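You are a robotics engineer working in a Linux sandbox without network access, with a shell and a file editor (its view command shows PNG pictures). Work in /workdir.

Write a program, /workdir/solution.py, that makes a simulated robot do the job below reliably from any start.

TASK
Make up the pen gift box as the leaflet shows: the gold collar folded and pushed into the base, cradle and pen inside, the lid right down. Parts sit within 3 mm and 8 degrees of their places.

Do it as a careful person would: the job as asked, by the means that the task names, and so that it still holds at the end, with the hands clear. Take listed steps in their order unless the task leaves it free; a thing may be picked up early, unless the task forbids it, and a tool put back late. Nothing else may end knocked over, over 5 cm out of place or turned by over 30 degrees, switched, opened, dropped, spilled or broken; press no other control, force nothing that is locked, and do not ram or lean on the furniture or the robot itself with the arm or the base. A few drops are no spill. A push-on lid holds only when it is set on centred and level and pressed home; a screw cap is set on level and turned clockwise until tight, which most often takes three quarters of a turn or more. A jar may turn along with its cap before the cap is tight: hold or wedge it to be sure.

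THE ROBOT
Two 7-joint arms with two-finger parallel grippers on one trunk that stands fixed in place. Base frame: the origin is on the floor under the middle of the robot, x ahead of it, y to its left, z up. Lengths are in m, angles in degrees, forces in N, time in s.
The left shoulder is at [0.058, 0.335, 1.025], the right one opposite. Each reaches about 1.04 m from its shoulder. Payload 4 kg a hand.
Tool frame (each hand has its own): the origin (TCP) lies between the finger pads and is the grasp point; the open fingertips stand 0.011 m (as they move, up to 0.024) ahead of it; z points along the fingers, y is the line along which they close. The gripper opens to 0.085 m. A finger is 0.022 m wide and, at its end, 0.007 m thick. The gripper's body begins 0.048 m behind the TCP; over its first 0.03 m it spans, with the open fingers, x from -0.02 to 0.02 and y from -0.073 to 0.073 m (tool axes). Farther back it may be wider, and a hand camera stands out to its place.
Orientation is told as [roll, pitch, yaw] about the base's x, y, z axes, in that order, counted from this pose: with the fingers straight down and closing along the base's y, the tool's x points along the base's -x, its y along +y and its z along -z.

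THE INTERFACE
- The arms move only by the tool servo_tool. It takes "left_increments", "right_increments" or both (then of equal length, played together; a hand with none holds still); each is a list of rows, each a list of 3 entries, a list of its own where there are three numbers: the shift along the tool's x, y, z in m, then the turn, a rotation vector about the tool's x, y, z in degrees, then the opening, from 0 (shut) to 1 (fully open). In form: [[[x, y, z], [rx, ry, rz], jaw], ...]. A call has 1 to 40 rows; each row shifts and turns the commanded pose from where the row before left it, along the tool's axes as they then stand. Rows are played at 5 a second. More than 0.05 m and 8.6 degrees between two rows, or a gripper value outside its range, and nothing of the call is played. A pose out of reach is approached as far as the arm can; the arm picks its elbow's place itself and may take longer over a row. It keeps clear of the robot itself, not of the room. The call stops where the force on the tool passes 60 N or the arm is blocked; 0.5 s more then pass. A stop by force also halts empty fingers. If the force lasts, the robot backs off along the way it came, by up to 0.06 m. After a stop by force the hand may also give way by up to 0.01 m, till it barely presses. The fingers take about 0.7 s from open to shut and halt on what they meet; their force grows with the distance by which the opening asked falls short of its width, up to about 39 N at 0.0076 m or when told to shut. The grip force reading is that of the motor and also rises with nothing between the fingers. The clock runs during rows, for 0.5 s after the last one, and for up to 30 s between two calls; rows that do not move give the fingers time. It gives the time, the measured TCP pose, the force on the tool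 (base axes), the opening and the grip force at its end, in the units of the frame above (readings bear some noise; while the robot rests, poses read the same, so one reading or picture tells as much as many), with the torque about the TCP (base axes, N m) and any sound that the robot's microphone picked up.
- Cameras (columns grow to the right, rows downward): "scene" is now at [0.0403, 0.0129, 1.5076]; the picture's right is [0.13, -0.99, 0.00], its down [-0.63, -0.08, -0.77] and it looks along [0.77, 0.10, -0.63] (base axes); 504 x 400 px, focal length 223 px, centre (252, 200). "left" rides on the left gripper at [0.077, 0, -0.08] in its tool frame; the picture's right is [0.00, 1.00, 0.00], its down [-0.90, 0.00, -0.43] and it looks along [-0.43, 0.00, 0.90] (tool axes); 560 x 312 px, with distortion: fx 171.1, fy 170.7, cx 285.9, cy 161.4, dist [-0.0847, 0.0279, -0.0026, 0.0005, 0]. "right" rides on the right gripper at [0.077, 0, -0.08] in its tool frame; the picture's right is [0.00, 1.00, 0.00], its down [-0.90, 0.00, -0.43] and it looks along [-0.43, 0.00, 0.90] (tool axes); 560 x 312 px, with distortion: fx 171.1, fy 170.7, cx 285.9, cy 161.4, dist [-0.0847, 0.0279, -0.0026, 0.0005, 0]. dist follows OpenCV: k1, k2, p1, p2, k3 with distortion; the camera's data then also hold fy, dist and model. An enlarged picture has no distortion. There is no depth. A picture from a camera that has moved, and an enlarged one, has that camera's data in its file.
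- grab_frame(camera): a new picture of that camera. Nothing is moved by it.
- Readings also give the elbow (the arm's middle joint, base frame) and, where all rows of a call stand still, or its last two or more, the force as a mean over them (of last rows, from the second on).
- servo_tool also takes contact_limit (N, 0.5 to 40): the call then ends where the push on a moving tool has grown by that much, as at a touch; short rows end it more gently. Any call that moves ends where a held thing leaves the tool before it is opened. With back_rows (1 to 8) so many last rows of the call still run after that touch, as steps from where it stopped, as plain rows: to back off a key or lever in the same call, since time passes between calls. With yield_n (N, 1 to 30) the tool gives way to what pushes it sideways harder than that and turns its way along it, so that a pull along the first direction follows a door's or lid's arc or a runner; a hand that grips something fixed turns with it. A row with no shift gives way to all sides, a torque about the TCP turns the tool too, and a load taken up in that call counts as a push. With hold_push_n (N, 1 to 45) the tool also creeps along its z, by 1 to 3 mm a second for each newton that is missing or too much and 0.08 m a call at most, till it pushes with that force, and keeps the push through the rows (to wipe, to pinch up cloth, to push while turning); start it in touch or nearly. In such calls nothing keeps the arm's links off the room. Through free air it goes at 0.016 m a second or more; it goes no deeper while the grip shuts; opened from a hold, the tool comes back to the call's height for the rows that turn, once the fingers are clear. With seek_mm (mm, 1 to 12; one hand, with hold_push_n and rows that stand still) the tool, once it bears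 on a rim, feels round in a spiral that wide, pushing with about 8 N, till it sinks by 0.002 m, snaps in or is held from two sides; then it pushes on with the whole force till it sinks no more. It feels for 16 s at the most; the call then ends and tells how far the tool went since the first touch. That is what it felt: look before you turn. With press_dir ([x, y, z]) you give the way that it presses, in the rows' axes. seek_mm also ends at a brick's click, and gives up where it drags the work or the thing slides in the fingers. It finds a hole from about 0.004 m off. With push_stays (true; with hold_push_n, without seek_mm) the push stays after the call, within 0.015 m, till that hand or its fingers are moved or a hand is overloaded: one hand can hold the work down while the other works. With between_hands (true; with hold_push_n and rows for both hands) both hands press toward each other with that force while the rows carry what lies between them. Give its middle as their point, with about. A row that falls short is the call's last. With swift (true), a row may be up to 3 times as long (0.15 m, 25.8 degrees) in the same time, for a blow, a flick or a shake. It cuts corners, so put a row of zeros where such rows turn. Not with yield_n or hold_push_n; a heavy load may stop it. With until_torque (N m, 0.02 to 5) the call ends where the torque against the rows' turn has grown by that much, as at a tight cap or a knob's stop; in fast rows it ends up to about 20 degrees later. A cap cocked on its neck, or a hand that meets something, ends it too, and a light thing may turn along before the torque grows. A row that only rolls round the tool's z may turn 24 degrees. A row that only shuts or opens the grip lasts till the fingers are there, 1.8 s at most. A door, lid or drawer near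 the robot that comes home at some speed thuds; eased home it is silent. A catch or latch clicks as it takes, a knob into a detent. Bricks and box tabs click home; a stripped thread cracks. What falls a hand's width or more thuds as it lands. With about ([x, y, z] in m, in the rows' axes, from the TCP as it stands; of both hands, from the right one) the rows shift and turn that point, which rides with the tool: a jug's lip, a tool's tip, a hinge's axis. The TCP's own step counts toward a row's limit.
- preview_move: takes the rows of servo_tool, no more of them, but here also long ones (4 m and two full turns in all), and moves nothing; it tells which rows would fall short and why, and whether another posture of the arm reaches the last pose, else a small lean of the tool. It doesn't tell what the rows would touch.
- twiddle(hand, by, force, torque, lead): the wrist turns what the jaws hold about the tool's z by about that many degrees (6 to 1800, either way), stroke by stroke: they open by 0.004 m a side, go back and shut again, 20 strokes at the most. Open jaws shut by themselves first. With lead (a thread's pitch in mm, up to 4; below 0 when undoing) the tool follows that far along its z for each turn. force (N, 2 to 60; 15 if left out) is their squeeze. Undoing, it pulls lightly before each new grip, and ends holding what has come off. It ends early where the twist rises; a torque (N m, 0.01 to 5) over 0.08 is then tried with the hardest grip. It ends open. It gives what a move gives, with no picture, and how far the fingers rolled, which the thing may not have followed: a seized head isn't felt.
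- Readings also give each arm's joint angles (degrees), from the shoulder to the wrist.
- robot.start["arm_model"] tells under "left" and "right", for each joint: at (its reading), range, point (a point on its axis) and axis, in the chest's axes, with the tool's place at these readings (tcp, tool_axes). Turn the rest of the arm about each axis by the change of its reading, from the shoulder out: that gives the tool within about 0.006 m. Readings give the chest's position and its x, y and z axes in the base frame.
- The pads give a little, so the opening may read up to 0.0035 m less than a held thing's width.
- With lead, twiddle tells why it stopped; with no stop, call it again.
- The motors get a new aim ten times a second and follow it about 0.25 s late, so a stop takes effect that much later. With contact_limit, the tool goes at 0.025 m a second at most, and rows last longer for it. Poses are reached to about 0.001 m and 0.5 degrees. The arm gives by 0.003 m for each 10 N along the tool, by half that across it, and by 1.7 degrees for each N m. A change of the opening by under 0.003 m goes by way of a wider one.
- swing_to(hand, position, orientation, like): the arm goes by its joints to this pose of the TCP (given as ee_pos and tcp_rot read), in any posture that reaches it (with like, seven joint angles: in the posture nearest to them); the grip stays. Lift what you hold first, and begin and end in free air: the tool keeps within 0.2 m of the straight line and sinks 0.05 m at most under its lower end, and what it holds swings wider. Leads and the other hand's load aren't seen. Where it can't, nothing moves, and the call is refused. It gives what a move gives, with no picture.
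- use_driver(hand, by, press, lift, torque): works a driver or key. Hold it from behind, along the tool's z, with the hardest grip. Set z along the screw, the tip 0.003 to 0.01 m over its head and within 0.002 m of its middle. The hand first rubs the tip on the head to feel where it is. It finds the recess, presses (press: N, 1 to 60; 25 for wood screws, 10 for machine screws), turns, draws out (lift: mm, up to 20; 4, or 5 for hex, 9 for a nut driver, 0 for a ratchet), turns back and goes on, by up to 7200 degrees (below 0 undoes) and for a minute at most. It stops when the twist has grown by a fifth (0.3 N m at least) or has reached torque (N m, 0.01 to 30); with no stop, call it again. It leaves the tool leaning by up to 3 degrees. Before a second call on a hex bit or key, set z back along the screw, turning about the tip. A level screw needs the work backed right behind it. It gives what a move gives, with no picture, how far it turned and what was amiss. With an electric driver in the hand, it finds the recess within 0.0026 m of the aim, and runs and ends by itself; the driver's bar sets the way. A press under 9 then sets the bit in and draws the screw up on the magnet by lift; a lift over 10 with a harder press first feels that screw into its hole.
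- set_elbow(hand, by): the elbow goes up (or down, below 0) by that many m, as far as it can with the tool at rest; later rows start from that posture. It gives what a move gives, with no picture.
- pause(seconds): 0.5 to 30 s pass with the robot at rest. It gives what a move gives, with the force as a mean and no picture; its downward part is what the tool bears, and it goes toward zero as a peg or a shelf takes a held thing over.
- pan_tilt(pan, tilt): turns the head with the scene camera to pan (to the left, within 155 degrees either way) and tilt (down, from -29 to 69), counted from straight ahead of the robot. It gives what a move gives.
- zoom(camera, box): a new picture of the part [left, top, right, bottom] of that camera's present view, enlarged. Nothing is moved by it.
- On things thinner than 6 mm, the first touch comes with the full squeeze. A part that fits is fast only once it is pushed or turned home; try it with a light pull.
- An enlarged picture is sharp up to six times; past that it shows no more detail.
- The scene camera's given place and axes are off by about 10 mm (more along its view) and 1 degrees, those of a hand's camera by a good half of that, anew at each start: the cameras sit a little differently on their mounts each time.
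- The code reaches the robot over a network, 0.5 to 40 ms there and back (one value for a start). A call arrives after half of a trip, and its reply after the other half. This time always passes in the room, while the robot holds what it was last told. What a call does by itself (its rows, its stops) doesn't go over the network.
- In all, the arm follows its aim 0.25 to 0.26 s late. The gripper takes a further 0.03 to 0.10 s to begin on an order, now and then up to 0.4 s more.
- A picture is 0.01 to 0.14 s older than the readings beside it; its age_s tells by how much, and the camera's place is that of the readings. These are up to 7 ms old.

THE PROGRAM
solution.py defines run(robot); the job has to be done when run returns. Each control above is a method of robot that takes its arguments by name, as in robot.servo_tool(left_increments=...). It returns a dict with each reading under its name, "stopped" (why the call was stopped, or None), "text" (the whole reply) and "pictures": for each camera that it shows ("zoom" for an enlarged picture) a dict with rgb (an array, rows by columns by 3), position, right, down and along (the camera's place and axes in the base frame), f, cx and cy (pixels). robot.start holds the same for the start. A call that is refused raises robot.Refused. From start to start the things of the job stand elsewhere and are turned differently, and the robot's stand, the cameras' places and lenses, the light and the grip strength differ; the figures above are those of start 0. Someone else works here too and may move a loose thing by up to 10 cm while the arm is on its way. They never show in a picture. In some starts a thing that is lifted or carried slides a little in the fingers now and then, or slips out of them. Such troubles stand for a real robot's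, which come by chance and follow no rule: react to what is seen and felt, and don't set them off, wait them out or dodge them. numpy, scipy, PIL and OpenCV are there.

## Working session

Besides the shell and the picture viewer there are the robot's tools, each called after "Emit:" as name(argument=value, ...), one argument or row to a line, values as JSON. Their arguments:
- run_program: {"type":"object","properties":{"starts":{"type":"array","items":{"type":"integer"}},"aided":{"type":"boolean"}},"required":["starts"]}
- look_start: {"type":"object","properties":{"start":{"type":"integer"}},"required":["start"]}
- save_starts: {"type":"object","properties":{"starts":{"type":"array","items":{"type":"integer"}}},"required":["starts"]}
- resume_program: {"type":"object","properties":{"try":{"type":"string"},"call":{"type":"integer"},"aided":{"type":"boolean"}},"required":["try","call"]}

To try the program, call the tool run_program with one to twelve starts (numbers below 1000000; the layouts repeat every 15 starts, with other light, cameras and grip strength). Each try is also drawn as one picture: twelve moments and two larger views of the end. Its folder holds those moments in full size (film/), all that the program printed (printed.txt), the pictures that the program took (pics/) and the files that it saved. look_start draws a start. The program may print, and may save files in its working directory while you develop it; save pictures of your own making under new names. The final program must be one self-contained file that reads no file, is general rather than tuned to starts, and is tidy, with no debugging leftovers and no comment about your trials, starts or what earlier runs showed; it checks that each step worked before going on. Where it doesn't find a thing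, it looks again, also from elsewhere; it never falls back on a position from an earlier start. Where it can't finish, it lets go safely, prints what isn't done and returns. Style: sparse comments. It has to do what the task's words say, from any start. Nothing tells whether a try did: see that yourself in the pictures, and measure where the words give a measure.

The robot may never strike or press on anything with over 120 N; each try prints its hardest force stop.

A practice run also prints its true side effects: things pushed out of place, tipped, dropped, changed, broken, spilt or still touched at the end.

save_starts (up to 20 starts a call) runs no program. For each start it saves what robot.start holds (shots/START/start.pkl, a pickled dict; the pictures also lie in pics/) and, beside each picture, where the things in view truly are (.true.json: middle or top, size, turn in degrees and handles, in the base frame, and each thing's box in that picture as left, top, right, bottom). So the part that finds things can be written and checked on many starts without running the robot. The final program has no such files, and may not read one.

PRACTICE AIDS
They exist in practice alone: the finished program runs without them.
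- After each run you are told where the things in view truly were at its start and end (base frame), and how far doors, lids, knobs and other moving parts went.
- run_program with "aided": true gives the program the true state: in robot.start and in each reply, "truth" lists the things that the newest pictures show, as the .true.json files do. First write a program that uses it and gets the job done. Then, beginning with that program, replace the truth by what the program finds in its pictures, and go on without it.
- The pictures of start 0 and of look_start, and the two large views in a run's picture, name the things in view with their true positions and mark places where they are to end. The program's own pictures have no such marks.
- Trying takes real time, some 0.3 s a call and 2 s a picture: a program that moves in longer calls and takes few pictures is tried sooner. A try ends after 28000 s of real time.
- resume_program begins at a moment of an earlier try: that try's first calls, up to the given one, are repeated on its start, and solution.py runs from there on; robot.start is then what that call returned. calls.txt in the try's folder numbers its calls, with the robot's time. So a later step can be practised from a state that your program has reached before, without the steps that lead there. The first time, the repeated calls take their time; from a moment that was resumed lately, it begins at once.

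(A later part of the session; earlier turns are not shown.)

```bash
cd /workdir; sed -n 420,610p dev/src/60_job.py; cat dev/src/90_debug.py; cat dev/x6.py dev/o.py
```

```text
            DBG.say('on rim', self.off_centre(tray), tray.lean, DBG.where('base', 'collar'))  #DBG
            if self.off_centre(tray) > 0.0025 or abs(tray.R[2, 1]) > sin(2.3):
                raise Setback('the collar does not sit squarely on the base')
        arm.move(bottom + Z * 0.026, step=0.02)
        arm.settle(0.001)
        short = arm.lower(bottom, 17, 0.016)
        DBG.say('pressed', short, arm.force, arm.width, (arm.pos-bottom)*1e3, DBG.where('base'))  #DBG
        arm.move(np.r_[bottom[:2], arm.pos[2] + 0.012], step=0.006)
        self.rise(arm, 0.12)
        if short > 0.006:
            raise Setback('the collar did not go down')
        for name in ('base', 'collar'):
            self.things.pop(name, None)
        self.box, self.things['box'] = 'box', Thing('box', base.p, base.R)
        self.measure_box(arm)
        if short > 0.003 or self.measured.form[4:].mean() > 0.0025:
            raise Setback('the collar is not right down')

    def collar_step(self):
        self.prepare('collar')
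        if self.box == 'base':
            self.set_tray(self.take_tray() if self.creased() else self.fold_collar())
        self.press_collar()

    def confirm(self, name, arm):
        """Measures whether a part lies in its place, and counts it as packed if so."""
        self.packed = [part for part in self.packed if part != name] + [name]
        self.measure_box(arm)
        part, seat = self.things[name], self.seated(name)
        if part.match < 0.55 or part.lean > 1.5 or np.hypot(*(part.p - seat.p)[:2]) > 0.0026:
            self.packed.remove(name)
            self.lose(name, seat.p)
        return name in self.packed

    def pack(self, name, insert):
        self.prepare(name)
        place = self.last_place(name)
        if place is not None and self.on_box(name, place) and self.confirm(name, self.nearest(place)):
            return
        if not self.confirm(name, insert()):
            raise Setback(f'the {name} is not in its place')

    def insert_cradle(self):
        arm = self.fetch('cradle')
        for _ in range(4):
            p, R = self.hover(arm)
            short = arm.lower(p, 8, 0.008)
            DBG.say('cradle down', (arm.pos - p) * 1e3, arm.force)  #DBG
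            if short < 0.008:
                self.let_go(arm, 0.0033)
                return arm
            arm.move(p + Z * self.CARRY, step=0.015)
        raise Setback('the cradle does not go in')

    def over_cradle(self, p, R, room):
        """The position raised until the fingertips stay that far over the cradle."""
        lowest = (p + finger_points(PEN_WIDTH) @ R.T)[:, 2].min()
        return p + Z * max(0.0, self.seated('cradle').p[2] + CRADLE_HEIGHT + room - lowest)

    def slide_pen(self):
        """Draws a pen that lies too far along the cradle to the middle of it."""
        goal = self.goal_for('pen')
        _, arm, p, R, _, _ = self.approach('pen', goal)
        pen, p = self.things['pen'], self.over_cradle(p, R, -0.001)
        arm.travel(p + Z * 0.025, R, PEN_WIDTH + 0.004)
        self.grasp(arm, p, R, pen)
        arm.move(arm.p + Z * 0.002)
        arm.move(arm.p + (goal.p - pen.p) * [1, 1, 0], rows=3)
        return arm

    def insert_pen(self):
        off = (self.find('pen').p - self.seated('pen').p) @ self.things[self.box].R
        if all(np.abs(off) < (0.012, 0.004, 0.007)):
            arm = self.slide_pen()
        else:
            arm = self.fetch('pen')
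            p, R = self.hover(arm)
            p = self.over_cradle(p, R, 0.001)
            arm.move(p + Z * 0.004, rows=3)
            arm.settle(0.0005)
            if arm.lower(p, 2.5) > 0.0015:
                arm.move(arm.pos + Z * 0.002, rows=2)
            DBG.say('pen down', (arm.pos - p) * 1e3, arm.force, DBG.where('pen', 'cradle'))  #DBG
        # Between the walls the fingers open only a little, and could catch the cradle's ridge: they open wide just above.
        arm.load = None
        arm.move(gap=PEN_WIDTH + 0.003, rows=4)
        arm.move(arm.p + Z * 0.005, rows=2)
        self.let_go(arm, 0.009)
        return arm

    def insert_lid(self, arm):
        for _ in range(4):
            p, R = self.hover(arm)
            short = arm.lower(p, 13, 0.012)
            DBG.say('lid push', (arm.pos - p) * 1e3, arm.force, arm.read('torque'))  #DBG
            if short > 0.004:
                self.check_load(arm)
                short = arm.carried.p[2] - self.seated('lid').p[2]
            if short < 0.004:
                return self.let_go(arm)
            arm.move(p + Z * 0.04, step=0.01)
        raise Setback('the lid does not go on')

    def lid_step(self):
        self.prepare('lid')
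        if self.box == 'box':
            self.insert_lid(self.fetch('lid'))
            box = self.things['box']
            self.box, self.packed = 'closed', []
            self.things = {'closed': Thing('closed', box.p, box.R)}
        arm, top, _ = self.presser(self.things['closed'], BASE_HEIGHT + LID_HEIGHT, 0.076)
        arm.move(top + Z * 0.014, step=0.02)
        short = arm.lower(top - Z * 0.003, 12, 0.008) - 0.003
        DBG.say('lid press', short, arm.force, arm.read('torque'))  #DBG
        self.rise(arm, 0.1)
        self.measure_box(arm)
        if short > 0.003 or self.measured.form[2] > 0.003:
            raise Setback('the lid is not right down')
        if np.abs(self.measured.form[:2]).max() > 0.0025:
            raise Setback('the lid is not centred')

    def recover(self):
        """Frees the hands: what they still hold is set down, what they have lost is noted."""
        for arm in self.arms:
            arm.sync()
        bearer = max(self.arms, key=lambda arm: (bool(arm.load), arm.gripping))
        if bearer.load:
            held, holders = bearer.carried, [arm for arm in self.arms if arm.gripping]
            if len(holders) == 2 and all(arm.load for arm in holders):
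                self.put_tray_back(held)
            elif holders:
                carrier = bearer if bearer.gripping else holders[0]
                carrier.carry(held)
                carrier.origin = bearer.origin
                self.release(self.rig.other(carrier))
                self.put_back(carrier)
            else:
                self.lose(held.name, held.p)
        for arm in self.arms:
            self.release(arm)

    def release(self, arm):
        if arm.load or arm.gap == 0:
            self.let_go(arm, 0.016 if arm.gap == 0 else 0.0033)
        self.park(arm)

    def put_tray_back(self, tray):
        place = self.tray_place()
        tray = self.carry_tray(tray, tray, max(0.0, self.table + 0.07 - tray.p[2]))
        tray = self.carry_tray(tray, place, 0.06)
        self.release_tray(self.carry_tray(tray, place, 0.004, 0.008))

    def work(self):
        steps = {'measuring the table': self.calibrate,
                 'collar': self.collar_step,
                 'cradle': lambda: self.pack('cradle', self.insert_cradle),
                 'pen': lambda: self.pack('pen', self.insert_pen),
                 'lid': self.lid_step}
        left, setbacks = list(steps), 0
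        while left and setbacks < 8:
            try:
                if setbacks:
                    self.recover()
                DBG.step(left[0])  #DBG
                steps[left[0]]()
                DBG.say('DONE', left[0], DBG.where('base', 'collar', 'cradle', 'pen', 'lid'))  #DBG
                left, setbacks = left[1:], 0
            except Setback as why:
                print(f'{left[0]}: {why}')
                DBG.trace()  #DBG
                setbacks += 1
        for tidy_up in (self.recover, *[lambda arm=arm: self.release(arm) for arm in self.arms]):
            with suppress(Setback):
                tidy_up()
        print('Not done: ' + ', '.join(left) if left else 'The gift box is made up.')


def run(robot):
    DBG.begin(robot)  #DBG
    Job(robot).work()
    DBG.end()  #DBG




import pickle, traceback, os, time
np.set_printoptions(precision=2, suppress=True, linewidth=200)
class DBG:
    T = {}; n = 0; now = {}; calls = 0; rig = None; inhand = {}
    NAMES = {'base': 'pen box base', 'box': 'pen box base', 'closed': 'pen box base', 'collar': 'gold card collar', 'cradle': 'velvet pen cradle', 'pen': 'lacquer pen', 'lid': 'pen box lid', 'rest': 'pen rest'}
    @classmethod
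    def begin(c, robot):
        c.T = {}; c.n = 0; c.calls = 0; c.inhand = {}; c.rig = None
        c.note(robot.start)
        plain = getattr(Rig, 'plain', Rig.call); Rig.plain = plain
        def call(rig, tool, **kw):
            r = plain(rig, tool, **kw); c.calls += 1; c.rig = rig
            c.note(r)
            if 'left_joint angles' in r and tool != 'zoom':
                with open('joints.txt', 'a') as f: f.write('%d %s L %s %s R %s %s\n' % (c.calls, c.stack().ljust(40), np.round(r['left_joint angles']).astype(int), np.round(np.array(r['left_ee_pos'])*1e3), np.round(r['right_joint angles']).astype(int), np.round(np.array(r['right_ee_pos'])*1e3)))
            if r['stopped'] and 'as much as was asked' not in r['stopped']: c.say('STOP', r['stopped'][:150], c.stack())
            for k in r:
                if 'sound' in k or 'heard' in k or 'microph' in k or ('out of reach' in k and tool != 'set_elbow'): c.say('NOTE', k, str(r[k])[:150], c.stack())
            return r
        Rig.call = call
    @staticmethod
    def stack(): return '>'.join([f.name for f in traceback.extract_stack() if f.name not in ('call', 'play', 'run', 'work', '<module>', 'stack', 'note')][-4:])
    @classmethod
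    def note(c, r):
        if 'clock' in r: c.now = r
        rig = c.rig
        held = {c.NAMES[a.load.name]: a for a in (rig.arms if rig else ()) if a.load}
        c.inhand = {k: v for k, v in c.inhand.items() if k in held and v[0] is held[k]}
        for o in r.get('truth') or []:
            name, old = o['name'], c.T.get(o['name'])
            if name in held:
                a = held[name]; rel = (np.array(o['centre'])-a.pos) @ a.axes*1e3
                if name in c.inhand and np.abs(rel-c.inhand[name][1]).max() > 2.5 and 'crease' not in c.stack():
                    c.say('SLIDE', name, c.inhand[name][1].round(1), '->', rel.round(1), 'tilt', o.get('tilt'), 'z', o['centre'][2], 'w', a.width, c.stack())
                c.inhand[name] = a, rel
            elif old and rig and 'wall' not in name and not ('pen box base' in held and name != 'pen box lid' and np.linalg.norm(np.subtract(o['centre'], held['pen box base'].pos)) < 0.06):
                d = np.linalg.norm(np.subtract(o['centre'], old['centre']))
                near = min(np.linalg.norm(a.pos-old['centre']) for a in rig.arms)
                if d > 0.007 and 'press_collar' not in c.stack(): c.say('MOVED', name, old['centre'], old.get('yaw'), '->', o['centre'], o.get('yaw'), 'tilt', o.get('tilt'), 'hand %.2f' % near, c.stack())
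            c.T[name] = o
    @classmethod
    def say(c, *a):
        with open('log.txt', 'a') as f: print('[%d %.0fs]' % (c.calls, c.now.get('clock', 0)), *[round(float(x), 4) if isinstance(x, float) else x for x in a], file=f)
    @classmethod
    def where(c, *names):
        return ' '.join('%s%s y%s t%s' % (n, o['centre'], o.get('yaw'), o.get('tilt')) for n in names for o in [c.T.get(c.NAMES[n])] if o)
    @classmethod
    def off(c, name, goal):
        o, b = c.T.get(c.NAMES[name]), c.T.get(c.NAMES['cradle' if name == 'pen' else 'collar'])
        return o and b and '%s yaw %.0f tilt %s' % (((np.array(o['centre']) - b['centre']) @ goal.R * 1e3).round(1), wrap(o['yaw'] - b['yaw'], 180), o['tilt'])
    @classmethod
    def step(c, name): c.say('=====', name)
    @classmethod
    def trace(c):
        import sys
        c.say('SETBACK', sys.exc_info()[1], 'at', ' > '.join('%s:%d' % (f.name, f.lineno) for f in traceback.extract_tb(sys.exc_info()[2])))
    @classmethod
    def fit(c, tag, views, thing):
        key = thing.name; o = c.T.get(c.NAMES.get(key)); txt = ''
        scene = views[-1].camera.name == 'scene'
        if o:
            h = 0.00075 if key == 'collar' else o['size'][2]/2
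            e = (thing.at([0, 0, h])-o['centre'])*1e3
            txt = 'err %s yaw %.1f' % (e.round(1), wrap(thing.yaw-o['yaw'], 180))
            if key == 'collar': txt += ' walls %s' % {k.split()[3][0]: round(v['now']) for k, v in c.T.items() if 'wall' in k}
            if tag == 'held' and key != 'pen': txt += ' t%s' % o.get('tilt')
            if scene and np.hypot(*e[:2]) > 25 and thing.match < 0.4: return
        elif scene and thing.match < 0.3: return
        c.n += 1
        c.say('#%d' % c.n, key, tag, views[-1].camera.name, (thing.p*1e3).round(1), 'tilt', np.degrees(thing.R[2, :2]).round(1), np.r_[thing.form[:4]*(1e3 if key in ('closed', 'pen') else 1), thing.form[4:]*1e3].round(1) if len(thing.form) else '', 'm', np.array(thing.matches) if thing.match else 0, txt)
        pack = lambda t: (t.name, t.p, t.R, t.form)
        with open('fits.pkl', 'ab') as f: pickle.dump(dict(n=c.n, tag=tag, truth=dict(c.T), thing=pack(thing), guess=pack(thing.dbg[3]), play=thing.dbg[4], reach=thing.dbg[5],
            views=[dict(cam=(v.camera.name, v.camera.white, v.camera.offset.copy()), about=[tuple(s) for s in v.about], png=cv2.imencode('.png', v.rgb.astype(np.uint8))[1],
                        pic=dict(position=v.origin, right=v.axes[:, 0], down=v.axes[:, 1], along=v.axes[:, 2], f=v.f, cx=v.centre[0]+0.5, cy=v.centre[1]+0.5)) for v in views]), f)
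    @classmethod
    def end(c):
        c.say('end', 'cpu', time.process_time())
def run(robot):
    S = dict(robot.start); TT = {}
    def note(r):
        S.update(r)
        for o in r.get('truth') or []: TT[o['name']] = o
    note(robot.start)
    def axes(): return Rotation.from_euler('xyz', S['right_tcp_rot'], degrees=True).as_matrix() @ np.diag([-1.0, 1.0, -1.0])
    g = 0.0515/0.085
    B = spin(75*Z); home = np.array(S['right_ee_pos']); R0 = axes(); cmd = [home.copy()]
    def go(p, n=1, still=2):
        d = (R0.T @ (p - cmd[0]) / n).tolist(); cmd[0] = p
        note(robot.servo_tool(right_increments=[[d, [0,0,0], g]]*n + [[[0,0,0],[0,0,0],g]]*still))
    def state():
        lid, base = (np.array(TT[n]['centre']) for n in ('pen box lid', 'pen box base'))
        return 't %.1f tcp %s lid-base %s tilt %s base %s F %s T %s %s' % (S['clock'], ((np.array(S['right_ee_pos'])-home) @ B*1e3).round(1), ((lid-base) @ B*1e3).round(1), TT['pen box lid']['tilt'], (base[:2]*1e3).round(), (np.array(S['right_ft_force']) @ B).round(1), (np.array(S['right_torque']) @ B).round(2), S.get('stopped'))
    o = B @ np.r_[OFF, 0]*1e-3
    go(home + o, 2); go(home + o - Z*0.006, 2); print(state())
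    def servo(target, force, n):
        for i in range(n):
            pos = np.array(S['right_ee_pos']); f = S['right_ft_force'][2]
            step = (target - pos)*[0.7, 0.7, 0] + Z*np.clip((f - force)/2500, -0.002, 0.002)
            go(cmd[0] + step, 1, 0); print('  ', state())
            if pos[2] < home[2] - 0.018: break
    t = np.array(S['right_ee_pos'])
    servo(t, 20, 9)
    if S['right_ee_pos'][2] > home[2] - 0.017:
        print('shift'); servo(t, 6, 3); servo(t + B @ FIX * 1e-3, 6, 3); servo(t + B @ FIX * 1e-3, 20, 7)
OFF=(2.0,0); FIX=np.array([-3.5,0,0])
```

```bash
cd /workdir; cat dev/src/50_bench.py
```

```text
Grip = namedtuple('Grip', 'cost arm p R gap blocker')


class Bench:
    """Looking at the table, and picking things up and putting them down on it."""
    MIDDLE, HALF, CELL = np.array([0.72, 0.0]), (0.3, 0.6), 0.003
    CARRY = 0.06

    def __init__(self, robot):
        self.rig = Rig(robot)
        self.arms = self.rig.arms
        self.cameras = {name: Camera(name) for name in ('scene', 'left', 'right')}
        self.lenses = dict(robot.start['pictures'])
        self.table = 0.74
        self.things, self.leads, self.packed = {}, {}, []
        self.box, self.bends = 'base', np.zeros(4)
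        self.overview = self.top = self.bare = None

    def picture(self, name, points=None, margin=0.025):
        """A view from a camera, enlarged to the points."""
        lens = self.lenses[name]
        self.rig.rest()
        size = np.array(lens['rgb'].shape[1::-1])
        middle, half = size / 2, size / 2
        if points is not None:
            if name == 'scene':
                origin, axes = np.array(lens['position']), np.array([lens['right'], lens['down'], lens['along']]).T
            else:
                arm = getattr(self.rig, name)
                origin, axes = arm.pos + arm.axes @ CAMERA_AT, arm.axes @ CAMERA_AXES
            local = (points - origin) @ axes
            depth = np.maximum(local[:, 2:], 0.02)
            pixels, pad = local[:, :2] / depth * lens['f'] + [lens['cx'], lens['cy']], margin * lens['f'] / depth
            low, high = np.maximum((pixels - pad).min(0), 0), np.minimum((pixels + pad).max(0), size)
            half = half * np.clip(((high - low) / size).max(), 1 / 6, 1)
            middle = np.clip((low + high) / 2, half, size - half)
        reply = self.rig.call('zoom', camera=name, box=[int(round(v)) for v in (*(middle - half), *(middle + half))])
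        about = solids('robot', [('robot', part) for arm in self.arms for part in arm.body(arm.name != name)])
        for thing in [*self.things.values(), *[arm.carried for arm in self.arms if arm.load]]:
            about += solids(thing.name, thing.parts())
        return View(self.cameras[name], reply['pictures']['zoom'], about)

    def rise(self, arm, height):
        if arm.p[2] < self.table + height - 0.01:
            arm.move(arm.within_reach(np.r_[arm.p[:2], self.table + height], arm.R), step=0.02)

    def park(self, arm):
        spot = np.array([0.45, 0.5 * arm.side, self.table + 0.26])
        if not arm.load and np.linalg.norm(arm.p - spot) > 0.02:
            self.rise(arm, 0.12)
            arm.travel(spot, downward(0), OPEN)
            arm.unwind([-20, 18, 0, 93, 0, 69, 25])

    def look_from(self, arm, target, swing=0, tilt=14, distance=0.2):
        """Brings a hand's camera to face the target over the fingers."""
        R = downward(bearing(target - arm.shoulder) + swing * arm.side, tilt)
        self.rise(arm, 0.1)
        arm.travel(target - R @ (distance * np.array([-sin(14), 0, cos(14)]) + CAMERA_AT), R, OPEN)

    def grid(self, z):
        return level_grid([*self.MIDDLE, z], self.HALF, self.CELL)

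    def survey(self, *names):
        """Parks the hands, maps the table top with the scene camera and notes where the things lie."""
        for arm in self.arms:
            self.park(arm)
        if self.overview is None:
            self.rig.call('pan_tilt', pan=0, tilt=49)
            self.lenses['scene'] = self.rig.call('grab_frame', camera='scene')['pictures']['scene']
        view = self.overview = self.picture('scene', np.array([[x, y, self.table] for x in (0.52, 1.0) for y in (-0.5, 0.5)]))
        pixels = view.project(self.grid(self.table))
        bare = (view.sample(view.maps['table'], pixels) > 0.5) & view.shows(pixels)
        self.bare = cv2.morphologyEx(bare.astype(np.uint8), cv2.MORPH_CLOSE, np.ones((2, 2)))
        outlines, _ = cv2.findContours(self.bare, cv2.RETR_EXTERNAL, cv2.CHAIN_APPROX_SIMPLE)
        self.top = cv2.fillConvexPoly(np.zeros_like(self.bare), cv2.convexHull(max(outlines, key=cv2.contourArea)), 1)
        for name in set(names) & set(self.things):
            known = self.things[name]
            seen = fit([view], known, [0.006, 0.006, 0, 0, 0, 3])
            if seen.match < 0.6 or np.linalg.norm(seen.p - known.p) > 0.012:
                self.lose(name, known.p)
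                view.about = view.others(name)
        for name in names:
            thing = name not in self.things and self.detect(name, view)
            if thing:
                self.things[name] = thing
                view.about += solids(name, thing.parts())

    def lose(self, name, place):
        self.things.pop(name, None)
        self.leads[name] = place

    def last_place(self, name):
        return self.things[name].p if name in self.things else self.leads.get(name)

    def cells(self, points):
        cells = np.rint((points[..., :2] - self.MIDDLE + self.HALF) / self.CELL).astype(int)
        cells = np.clip(cells, 0, np.array(self.top.shape) - 1)
        return cells[..., 0], cells[..., 1]

    def lying(self, name, p, yaw, height=0.0):
        return Thing(name, [*p[:2], self.table + height], spin(yaw * Z), self.bends if name == 'collar' else None)

    def on_box(self, name, p):
        return name in SEATS and self.box in self.things and self.things[self.box].covers(p, 0.005)

    def refine(self, views, guess, reach=0.012):
        """Fits a thing near the guess: lying level, unless the hands' cameras show that it leans on something."""
        name, form = guess.name, np.array(guess.kind.play)
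        z, roll, pitch = {'pen': (0.003, 0, 3), 'collar': (0.007, 1, 1)}.get(name, (0.0004, 0, 0))
        close, boxed = views[-1].camera.name != 'scene', self.on_box(name, guess.p)
        level = guess if z > 0.001 or boxed else Thing(name, [*guess.p[:2], self.table], spin(guess.yaw * Z), guess.form)
        found = fit(views, level, [0.01, 0.01, z, roll, pitch, 8, *form], reach)
        if close and min(found.matches) < 0.75 and len(form):
            found = best_of([found, fit(views, level, [0.01, 0.01, z, roll, pitch, 8, *4 * form], reach)])
        if close and found.match < 0.8 and name in (*SEATS, self.box):
            roll, heights = 12 * (name != 'pen'), (0.012, RIM) if boxed else (0.012,)
            starts = [level.nudged([0, 0, height + self.table - level.p[2], 0, tilt]) for height in heights for tilt in (0, -12, 12)]
            loose = best_of(fit(views, start, [0.015, 0.015, 0.012, roll, 10, 8, *form], 0.02) for start in [guess] + starts)
            if loose.match > max(0.7, found.match + 0.15):
                found = loose
        if not top_fits(views[-1], found):
            found.match = 0.0
        DBG.fit('', views, found)  #DBG
        return found

    def spots(self, name, view, near=None, count=3):
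        """Places and yaws where a view shows a patch like the thing."""
        kind, z = KINDS[name], self.table + (BLOCK_HEIGHT if name == 'collar' else KINDS[name].height / 2)
        grid = self.grid(z) if near is None else level_grid([*near[:2], z], (0.22, 0.22), self.CELL)
        taken = [thing.p for other, thing in self.things.items() if other != name and {name, other} <= {'base', 'lid'}]
        return [(p, yaw) for p, yaw in sightings(view, kind.colours, kind.length, kind.width, grid, self.top[self.cells(grid)] > 0, count)
                if all(np.linalg.norm((p - other)[:2]) > 0.025 for other in taken)]

    def detect(self, name, view, near=None):
        """The best match for a thing in a view, or None."""
        turns = (0, 180) if name == 'collar' and self.bends.any() else (0,)
        found = [self.refine([view], self.lying(name, p, yaw + turn, SEATS[name] if self.on_box(name, p) else BLOCK_HEIGHT * (name == 'collar')))
                 for p, yaw in self.spots(name, view, near) for turn in turns]
        return best_of(thing for thing in found if thing.match > (0.35 if name == 'rest' else 0.5))

    def nearest(self, place):
        return min([arm for arm in self.arms if not arm.load], key=lambda arm: np.linalg.norm(place - arm.shoulder))

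    def find(self, name):
        """A thing as last seen; if it is missing, the hands' cameras look for it in the likely places and then all over."""
        if name not in self.things:
            places = [p for p, _ in self.spots(name, self.overview, count=2)] + [(x, y) for x in (0.62, 0.82) for y in (0.3, 0.0, -0.3)]
            for place in [self.leads[name]] + places if name in self.leads else places:
                target = np.r_[place[:2], self.table]
                arm = self.nearest(target)
                self.park(self.rig.other(arm))
                self.look_from(arm, target, 0, 25, 0.26)
                thing = self.detect(name, self.picture(arm.name), target)
                if thing:
                    self.things[name] = thing
                    break
            else:
                raise Setback(f'the {name} is nowhere to be seen')
        return self.things[name]

    def sight(self, name, arm, earlier=()):
        """Measures a thing with a hand's camera; gives the views that agree on it, or none if it has moved."""
        guess = self.things[name]
        views = [*earlier, self.picture(arm.name, guess.points())]
        thing = self.refine(views, guess)
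        if min(*thing.matches, thing.match) < 0.6:
            views, thing = [], self.detect(name, self.picture(arm.name), guess.p)
        if thing is None:
            self.lose(name, guess.p)
            raise Setback(f'the {name} is not where it was')
        self.things[name] = thing
        return views if np.linalg.norm((thing.p - guess.p)[:2]) < (0.005 if earlier else 0.025) else []

    def sight_neighbours(self, name, arm):
        near = [thing for other, thing in self.things.items()
                if other not in (name, 'support', self.box, *self.packed) and thing.clearance(self.things[name].spread()) < 0.035]
        view = near and self.picture(arm.name)
        for thing in near:
            seen = self.refine([view], thing)
            if seen.match > 0.6:
                self.things[thing.name] = seen

    def aim_scene(self, thing, view=None):
        """Brings the scene camera's picture into line with a thing that a hand's camera has measured."""
        scene = self.cameras['scene']
        seen = fit([view or self.picture('scene', thing.points(), 0.04)], thing, [0], 0.015, [scene])
        DBG.say('aim', seen.match, (seen.offsets[0] - scene.offset) * ([1e3] * 3 + [1] * 3))  #DBG
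        if seen.match > 0.5:
            scene.offset = seen.offsets[0]

    def calibrate(self):
        """Works out how the cameras sit, and the table's height, from views of the flat collar."""
        for camera in self.cameras.values():
            camera.offset = np.zeros(6)
        self.things = {}
        self.survey()
        spots = self.spots('collar', self.overview, count=1)
        collar = self.lying('collar', *spots[0], BLOCK_HEIGHT) if spots else self.find('collar')
        from_scene, views, places = collar.p, [], []
        for arm in self.arms:
            for swing, tilt, distance in [(0, 10, 0.28), (70, 30, 0.21), (0, 20, 0.2), (-70, 30, 0.21), (-20, 5, 0.2)]:
                self.look_from(arm, collar.p, swing, tilt, distance)
                views.append(self.picture(arm.name, collar.points(), 0.03 if swing or tilt > 10 else 0.08))
                spots = self.spots('collar', views[-1], collar.p, 1)
                if not spots:
                    raise Setback('the collar is not in view')
                places.append(spots[0][0])
                collar = self.lying('collar', np.median(places, 0), spots[0][1] if len(places) == 1 else collar.yaw, BLOCK_HEIGHT)
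            self.park(arm)
        hands = [self.cameras[arm.name] for arm in self.arms]
        collar = fit(views, collar, [0.02, 0.02, 0.02, 0, 0, 8], 0.028, hands)
        DBG.fit('calibration', views[:1], collar)  #DBG
        if min(collar.matches) < 0.8:
            raise Setback('the views of the collar do not agree')
        for camera, offset in zip(hands, collar.offsets):
            camera.offset = offset
        self.cameras['scene'].offset[:3] = self.overview.axes.T @ (collar.p - from_scene)
        self.aim_scene(collar, self.overview)
        self.table = collar.p[2] - BLOCK_HEIGHT
        self.things['support'] = Thing('support', collar.p - Z * BLOCK_HEIGHT, collar.R)
        DBG.say('table', self.table, *[c.offset * ([1e3] * 3 + [1] * 3) for c in hands])  #DBG

    def crowding(self, points, *ignored):
        """How deep the points reach into the room around other things, and the thing that is most in the way."""
        depths = {name: np.clip(0.003 - thing.clearance(points + Z * 0.0025), 0, 0.015)
                  for name, thing in self.things.items() if name not in (*ignored, *self.packed)}
        worst = max(depths, key=depths.get, default=None)
        return sum(depths.values()), worst if worst and depths[worst] > 0.0025 else None

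    def grip_pose(self, thing, azimuth, tilt, shift):
        kind = thing.kind
        R = thing.R @ downward(azimuth, tilt)
        tip = thing.at([shift, 0, kind.low + 0.011 * sin(tilt)]) + (R[:, 2] - thing.R[:, 2] * (R[:, 2] @ thing.R[:, 2])) * 0.006
        lowest = tip[2] - 0.011 * abs(R[2, 0])
        return tip - R[:, 2] * fingertip(kind.grip) + Z * max(0.0, self.table + 0.0005 - lowest), R

    def plan_grip(self, thing, arms, goal):
        """The easiest grip across the thing from which the arm also reaches the goal, or None."""
        kind, options = thing.kind, []
        tilts, shifts = ((4, 12, 20, 30), (0.012, 0.026, 0.04)) if thing.name == 'pen' else ((15, 25, 35, 42), (0.012, 0.026))
        boxed = thing.name != 'lid' and self.on_box(thing.name, thing.p)
        skews, slacks = ((0,), (min(0.007, 0.0213 - kind.grip),)) if boxed else ((0, 12, -12, 23, -23), (0.014, 0.007))
        for arm, flip, tilt, skew, shift in product(arms, (0, 180), tilts, skews, (0, *shifts, *np.negative(shifts))):
            p, R = self.grip_pose(thing, flip + skew, tilt, shift)
            spare = min(arm.spare_reach(p, R), arm.spare_reach(p + Z * 0.05, R))
            swing = abs(wrap(bearing(R[:, 0]) - bearing(p - arm.shoulder)))
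            if spare < 0 or swing > 120:
                continue
            load = thing.squeezed(p, R)
            end, axes = load.hand_for(self.turned_for(arm, load, goal))
            if min(arm.spare_reach(end, axes), arm.spare_reach(end + Z * 0.06, axes)) > 0:
                cost = tilt / 25 + abs(skew) * (0.04 + 2 * kind.grip) + abs(shift) * 40 + swing / 200 + max(0, 0.015 - spare) * 50
                options += [(cost + 0.012 / slack, arm, p, R, skew, slack, load) for slack in slacks]
        best = None
        for cost, arm, p, R, skew, slack, load in sorted(options, key=lambda option: option[0]):
            if best and cost > best.cost:
                break
            gap = min(OPEN, (kind.grip + 0.024 * abs(sin(skew))) / cos(skew) + slack)
            points = p + np.r_[finger_points(gap), finger_points(kind.grip)] @ R.T
            points = np.r_[points, load.carried_by(p, R).spread()] if skew else points
            depth, blocker = self.crowding(points, thing.name, *[self.box] * self.on_box(thing.name, thing.p))
            if not best or cost + 1200 * depth < best.cost:
                best = Grip(cost + 1200 * depth, arm, p, R, gap, blocker)
        return best

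    @staticmethod
    def turned_for(arm, load, goal):
        """The goal the way round in which the hand leans to its own side."""
        lean = goal.R @ (load.R[0] + load.R[2]) * [1, 1, 0]
        return goal if lean @ (goal.p - arm.shoulder - Y * arm.side * 0.3) > 0 else goal.facing(-goal.R[:, 0])

    def grasp(self, arm, p, R, thing, beyond=0.0):
        """Goes straight down to the pose, or feels for the table a way beyond it, and shuts the fingers on the thing."""
        grip, gap = thing.kind.grip, arm.gap
        arm.settle(0.001)
        if arm.lower(p, 2.5, beyond) > (0.003 if thing.name == 'pen' else 0.005):
            raise Setback(f'something beside the {thing.name} is under the fingers')
        arm.move(gap=max(0.0, grip - 0.0065), rows=4)
        arm.move(rows=2)
        DBG.say('grasp', arm.name, thing.name, 'width', arm.width, 'force', arm.read('gripper_force'), arm.force, (arm.pos - p) * 1e3)  #DBG
        if not grip - 0.004 < arm.width < grip + 0.003:
            arm.move(gap=gap, rows=4)
            raise Setback(f'the fingers missed the {thing.name}')
        arm.load, arm.origin = thing.squeezed(arm.pos, arm.axes), thing
        for name in [thing.name] + self.packed * (thing.name == self.box):
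            self.things.pop(name, None)

    def approach(self, name, goal):
        """Brings a hand over a thing, measures it from two places, and gives the grip for it."""
        thing, arms, views = self.find(name), self.arms, []
        for _ in range(8):
            grip = self.plan_grip(thing, arms, goal) or self.plan_grip(thing, self.arms, goal)
            if grip is None:
                raise Setback(f'the {name} is out of reach')
            _, arm, p, R, gap, _ = grip
            if [arm] != arms:
                self.park(self.rig.other(arm))
                arms, views = [arm], []
            if len(views) == 2:
                DBG.say('grip', name, grip.cost, 'gap', gap, 'tilt', np.degrees(np.arccos(-R[2, 2])), 'at', (p - thing.p) @ thing.R * 1e3, grip.blocker)  #DBG
                return grip
            aside = R[:, 1] * np.sign(R[:, 1] @ (arm.shoulder - p)) * 0.05
            self.rise(arm, 0.07)
            arm.travel(p + (Z * 0.045 if views else Z * 0.095 + aside), R, gap)
            views = self.sight(name, arm, views)
            thing = self.things[name]
            if len(views) == 1:
                self.sight_neighbours(name, arm)
        raise Setback(f'the {name} does not lie still')

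    def take(self, name, grip):
        _, arm, p, R, gap, _ = grip
        arm.travel(p + Z * (KINDS[name].height + 0.006), R, gap)
        self.grasp(arm, p, R, self.things[name])
        arm.move(arm.within_reach(arm.p + Z * self.CARRY, R), step=0.02)
        self.check_load(arm)
        return arm

    def check_load(self, arm, *more_views):
        """Measures how the thing sits in the fingers."""
        guess = arm.carried
        if abs(arm.width - guess.kind.grip) > 0.0045:
            raise Setback(f'the {guess.name} has slipped out')
        views = [*more_views, self.picture(arm.name, guess.points(), 0.015)]
        roll, form = 0.8 * (guess.name != 'pen'), guess.kind.play
        seen = fit(views, guess, [0.004, 0.0006, 0.002, roll, 2, 0.8, *form], 0.008)
        if seen.match < 0.8:
            tries = [fit(views, guess.nudged([x, 0, 0, 0, pitch]), [0.01, 0.0015, 0.005, 2 * roll, 8, 4, *form], 0.014)
                     for x, pitch in product((0, -0.015, 0.015), (0, -15, 15))]
            loose = best_of(tries)
            seen = loose if loose.match > seen.match + 0.05 else seen
        DBG.fit('held', views, seen)  #DBG
        if seen.match < 0.45:
            raise Setback(f'the {guess.name} does not sit in the fingers')
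        arm.carry(seen)

    def let_go(self, arm, widen=0.008):
        way = -arm.R[:, 2] if arm.gap == 0 else Z
        arm.load = None
        arm.move(np.r_[arm.p[:2], max(arm.p[2], arm.pos[2])], gap=min(OPEN, arm.width + widen), rows=3)
        arm.move(rows=1)
        arm.move(arm.within_reach(arm.p + way * 0.06, arm.R), step=0.015)

    def put_down(self, arm, spot):
        goal = self.turned_for(arm, arm.load, spot)
        p, R = arm.load.hand_for(goal)
        arm.travel(p + Z * self.CARRY, R)
        self.check_load(arm)
        p, R = arm.load.hand_for(goal)
        arm.move(p + Z * 0.03, R, step=0.02)
        if arm.lower(p, 2.5, 0.005) > 0.008:
            arm.move(p + Z * self.CARRY, step=0.02)
            raise Setback(f'something lies where the {spot.name} was to go')
        self.things[spot.name] = arm.carried.placed(goal.p, goal.R)
        self.let_go(arm)

    def put_back(self, arm):
        """Sets the load down by feel: where it came from, or else in a free place."""
        name, origin = arm.load.name, arm.origin

        def pose(spot):
            ways = [arm.load.hand_for(spot.facing(way * spot.R[:, 0])) for way in (1, -1)]
            return min(ways, key=lambda way: np.linalg.norm(turn_of(way[1] @ arm.R.T)) + 360 * (arm.spare_reach(way[0] + Z * 0.03, way[1]) < 0))

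        def reach(spot):
            return arm.spare_reach(*pose(spot)) - 0.005

        usable = reach(origin) > 0 and origin.lean < 5 and not self.crowding(origin.spread(), 'support', 'rest')[1]
        p, R = pose(origin if usable else self.free_spot(name, lambda spot: (reach(spot), 0)))
        arm.move(arm.within_reach(arm.p + Z * max(0.0, self.table + self.CARRY - arm.carried.p[2]), arm.R), step=0.02)
        arm.travel(p + Z * self.CARRY, R)
        arm.lower(p, 2.5, 0.005)
        self.things[name] = arm.carried
        self.let_go(arm, 0.016 if arm.gap == 0 else 0.007)

    def free_spot(self, name, spare_reach):
        """The roomiest place for a thing near the middle of the table, within the reach asked for."""
        bare, view = self.bare.copy(), self.overview
        if name in self.things:
            own = np.zeros(view.rgb.shape[:2], np.uint8)
            cv2.fillConvexPoly(own, cv2.convexHull(view.project(self.things[name].points()).astype(np.int32)), 1)
            bare |= view.sample(cv2.dilate(own, np.ones((7, 7))), view.project(self.grid(self.table)))
        room = cv2.distanceTransform(bare & cv2.erode(self.top, np.ones((13, 13))), cv2.DIST_L2, 3) * self.CELL
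        jaws = np.array([[x, s * (KINDS[name].grip / 2 + 0.011), 0] for x in (-0.012, 0.012) for s in (1, -1)])
        rim = np.r_[self.lying(name, (0, 0), 0).spread(), jaws]
        options = []
        for x, y, yaw in product(np.arange(0.52, 0.8, 0.009), np.arange(-0.3, 0.31, 0.015), (90, 75, 105, 60, 120)):
            clear = room[self.cells(rim @ spin(yaw * Z).T + [x, y, 0])].min()
            if clear > 0:
                options.append((min(clear, 0.025) - 0.03 * np.hypot(x - 0.6, y) - abs(yaw - 90) * 5e-5, x, y, yaw))
        best, loose = None, [thing for other, thing in self.things.items() if other in SEATS and other not in (name, *self.packed)]
        for score, x, y, yaw in sorted(options, reverse=True):
            if best and score < best[0]:
                break
            spot = self.lying(name, [x, y], yaw)
            needed, wished = spare_reach(spot)
            score += 0.3 * np.clip(wished, -0.025, 0) - 0.3 * sum(max(0, 0.028 - spot.clearance(thing.spread(0.4))) for thing in loose)
            if needed > 0 and (not best or score > best[0]) and not self.crowding(spot.spread(), name)[1]:
                best = score, spot
        if not best:
            raise Setback(f'there is no room for the {name}')
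        DBG.say('spot', name, best[1].p * 1e3, best[1].yaw, 'score', best[0])  #DBG
        return best[1]
```

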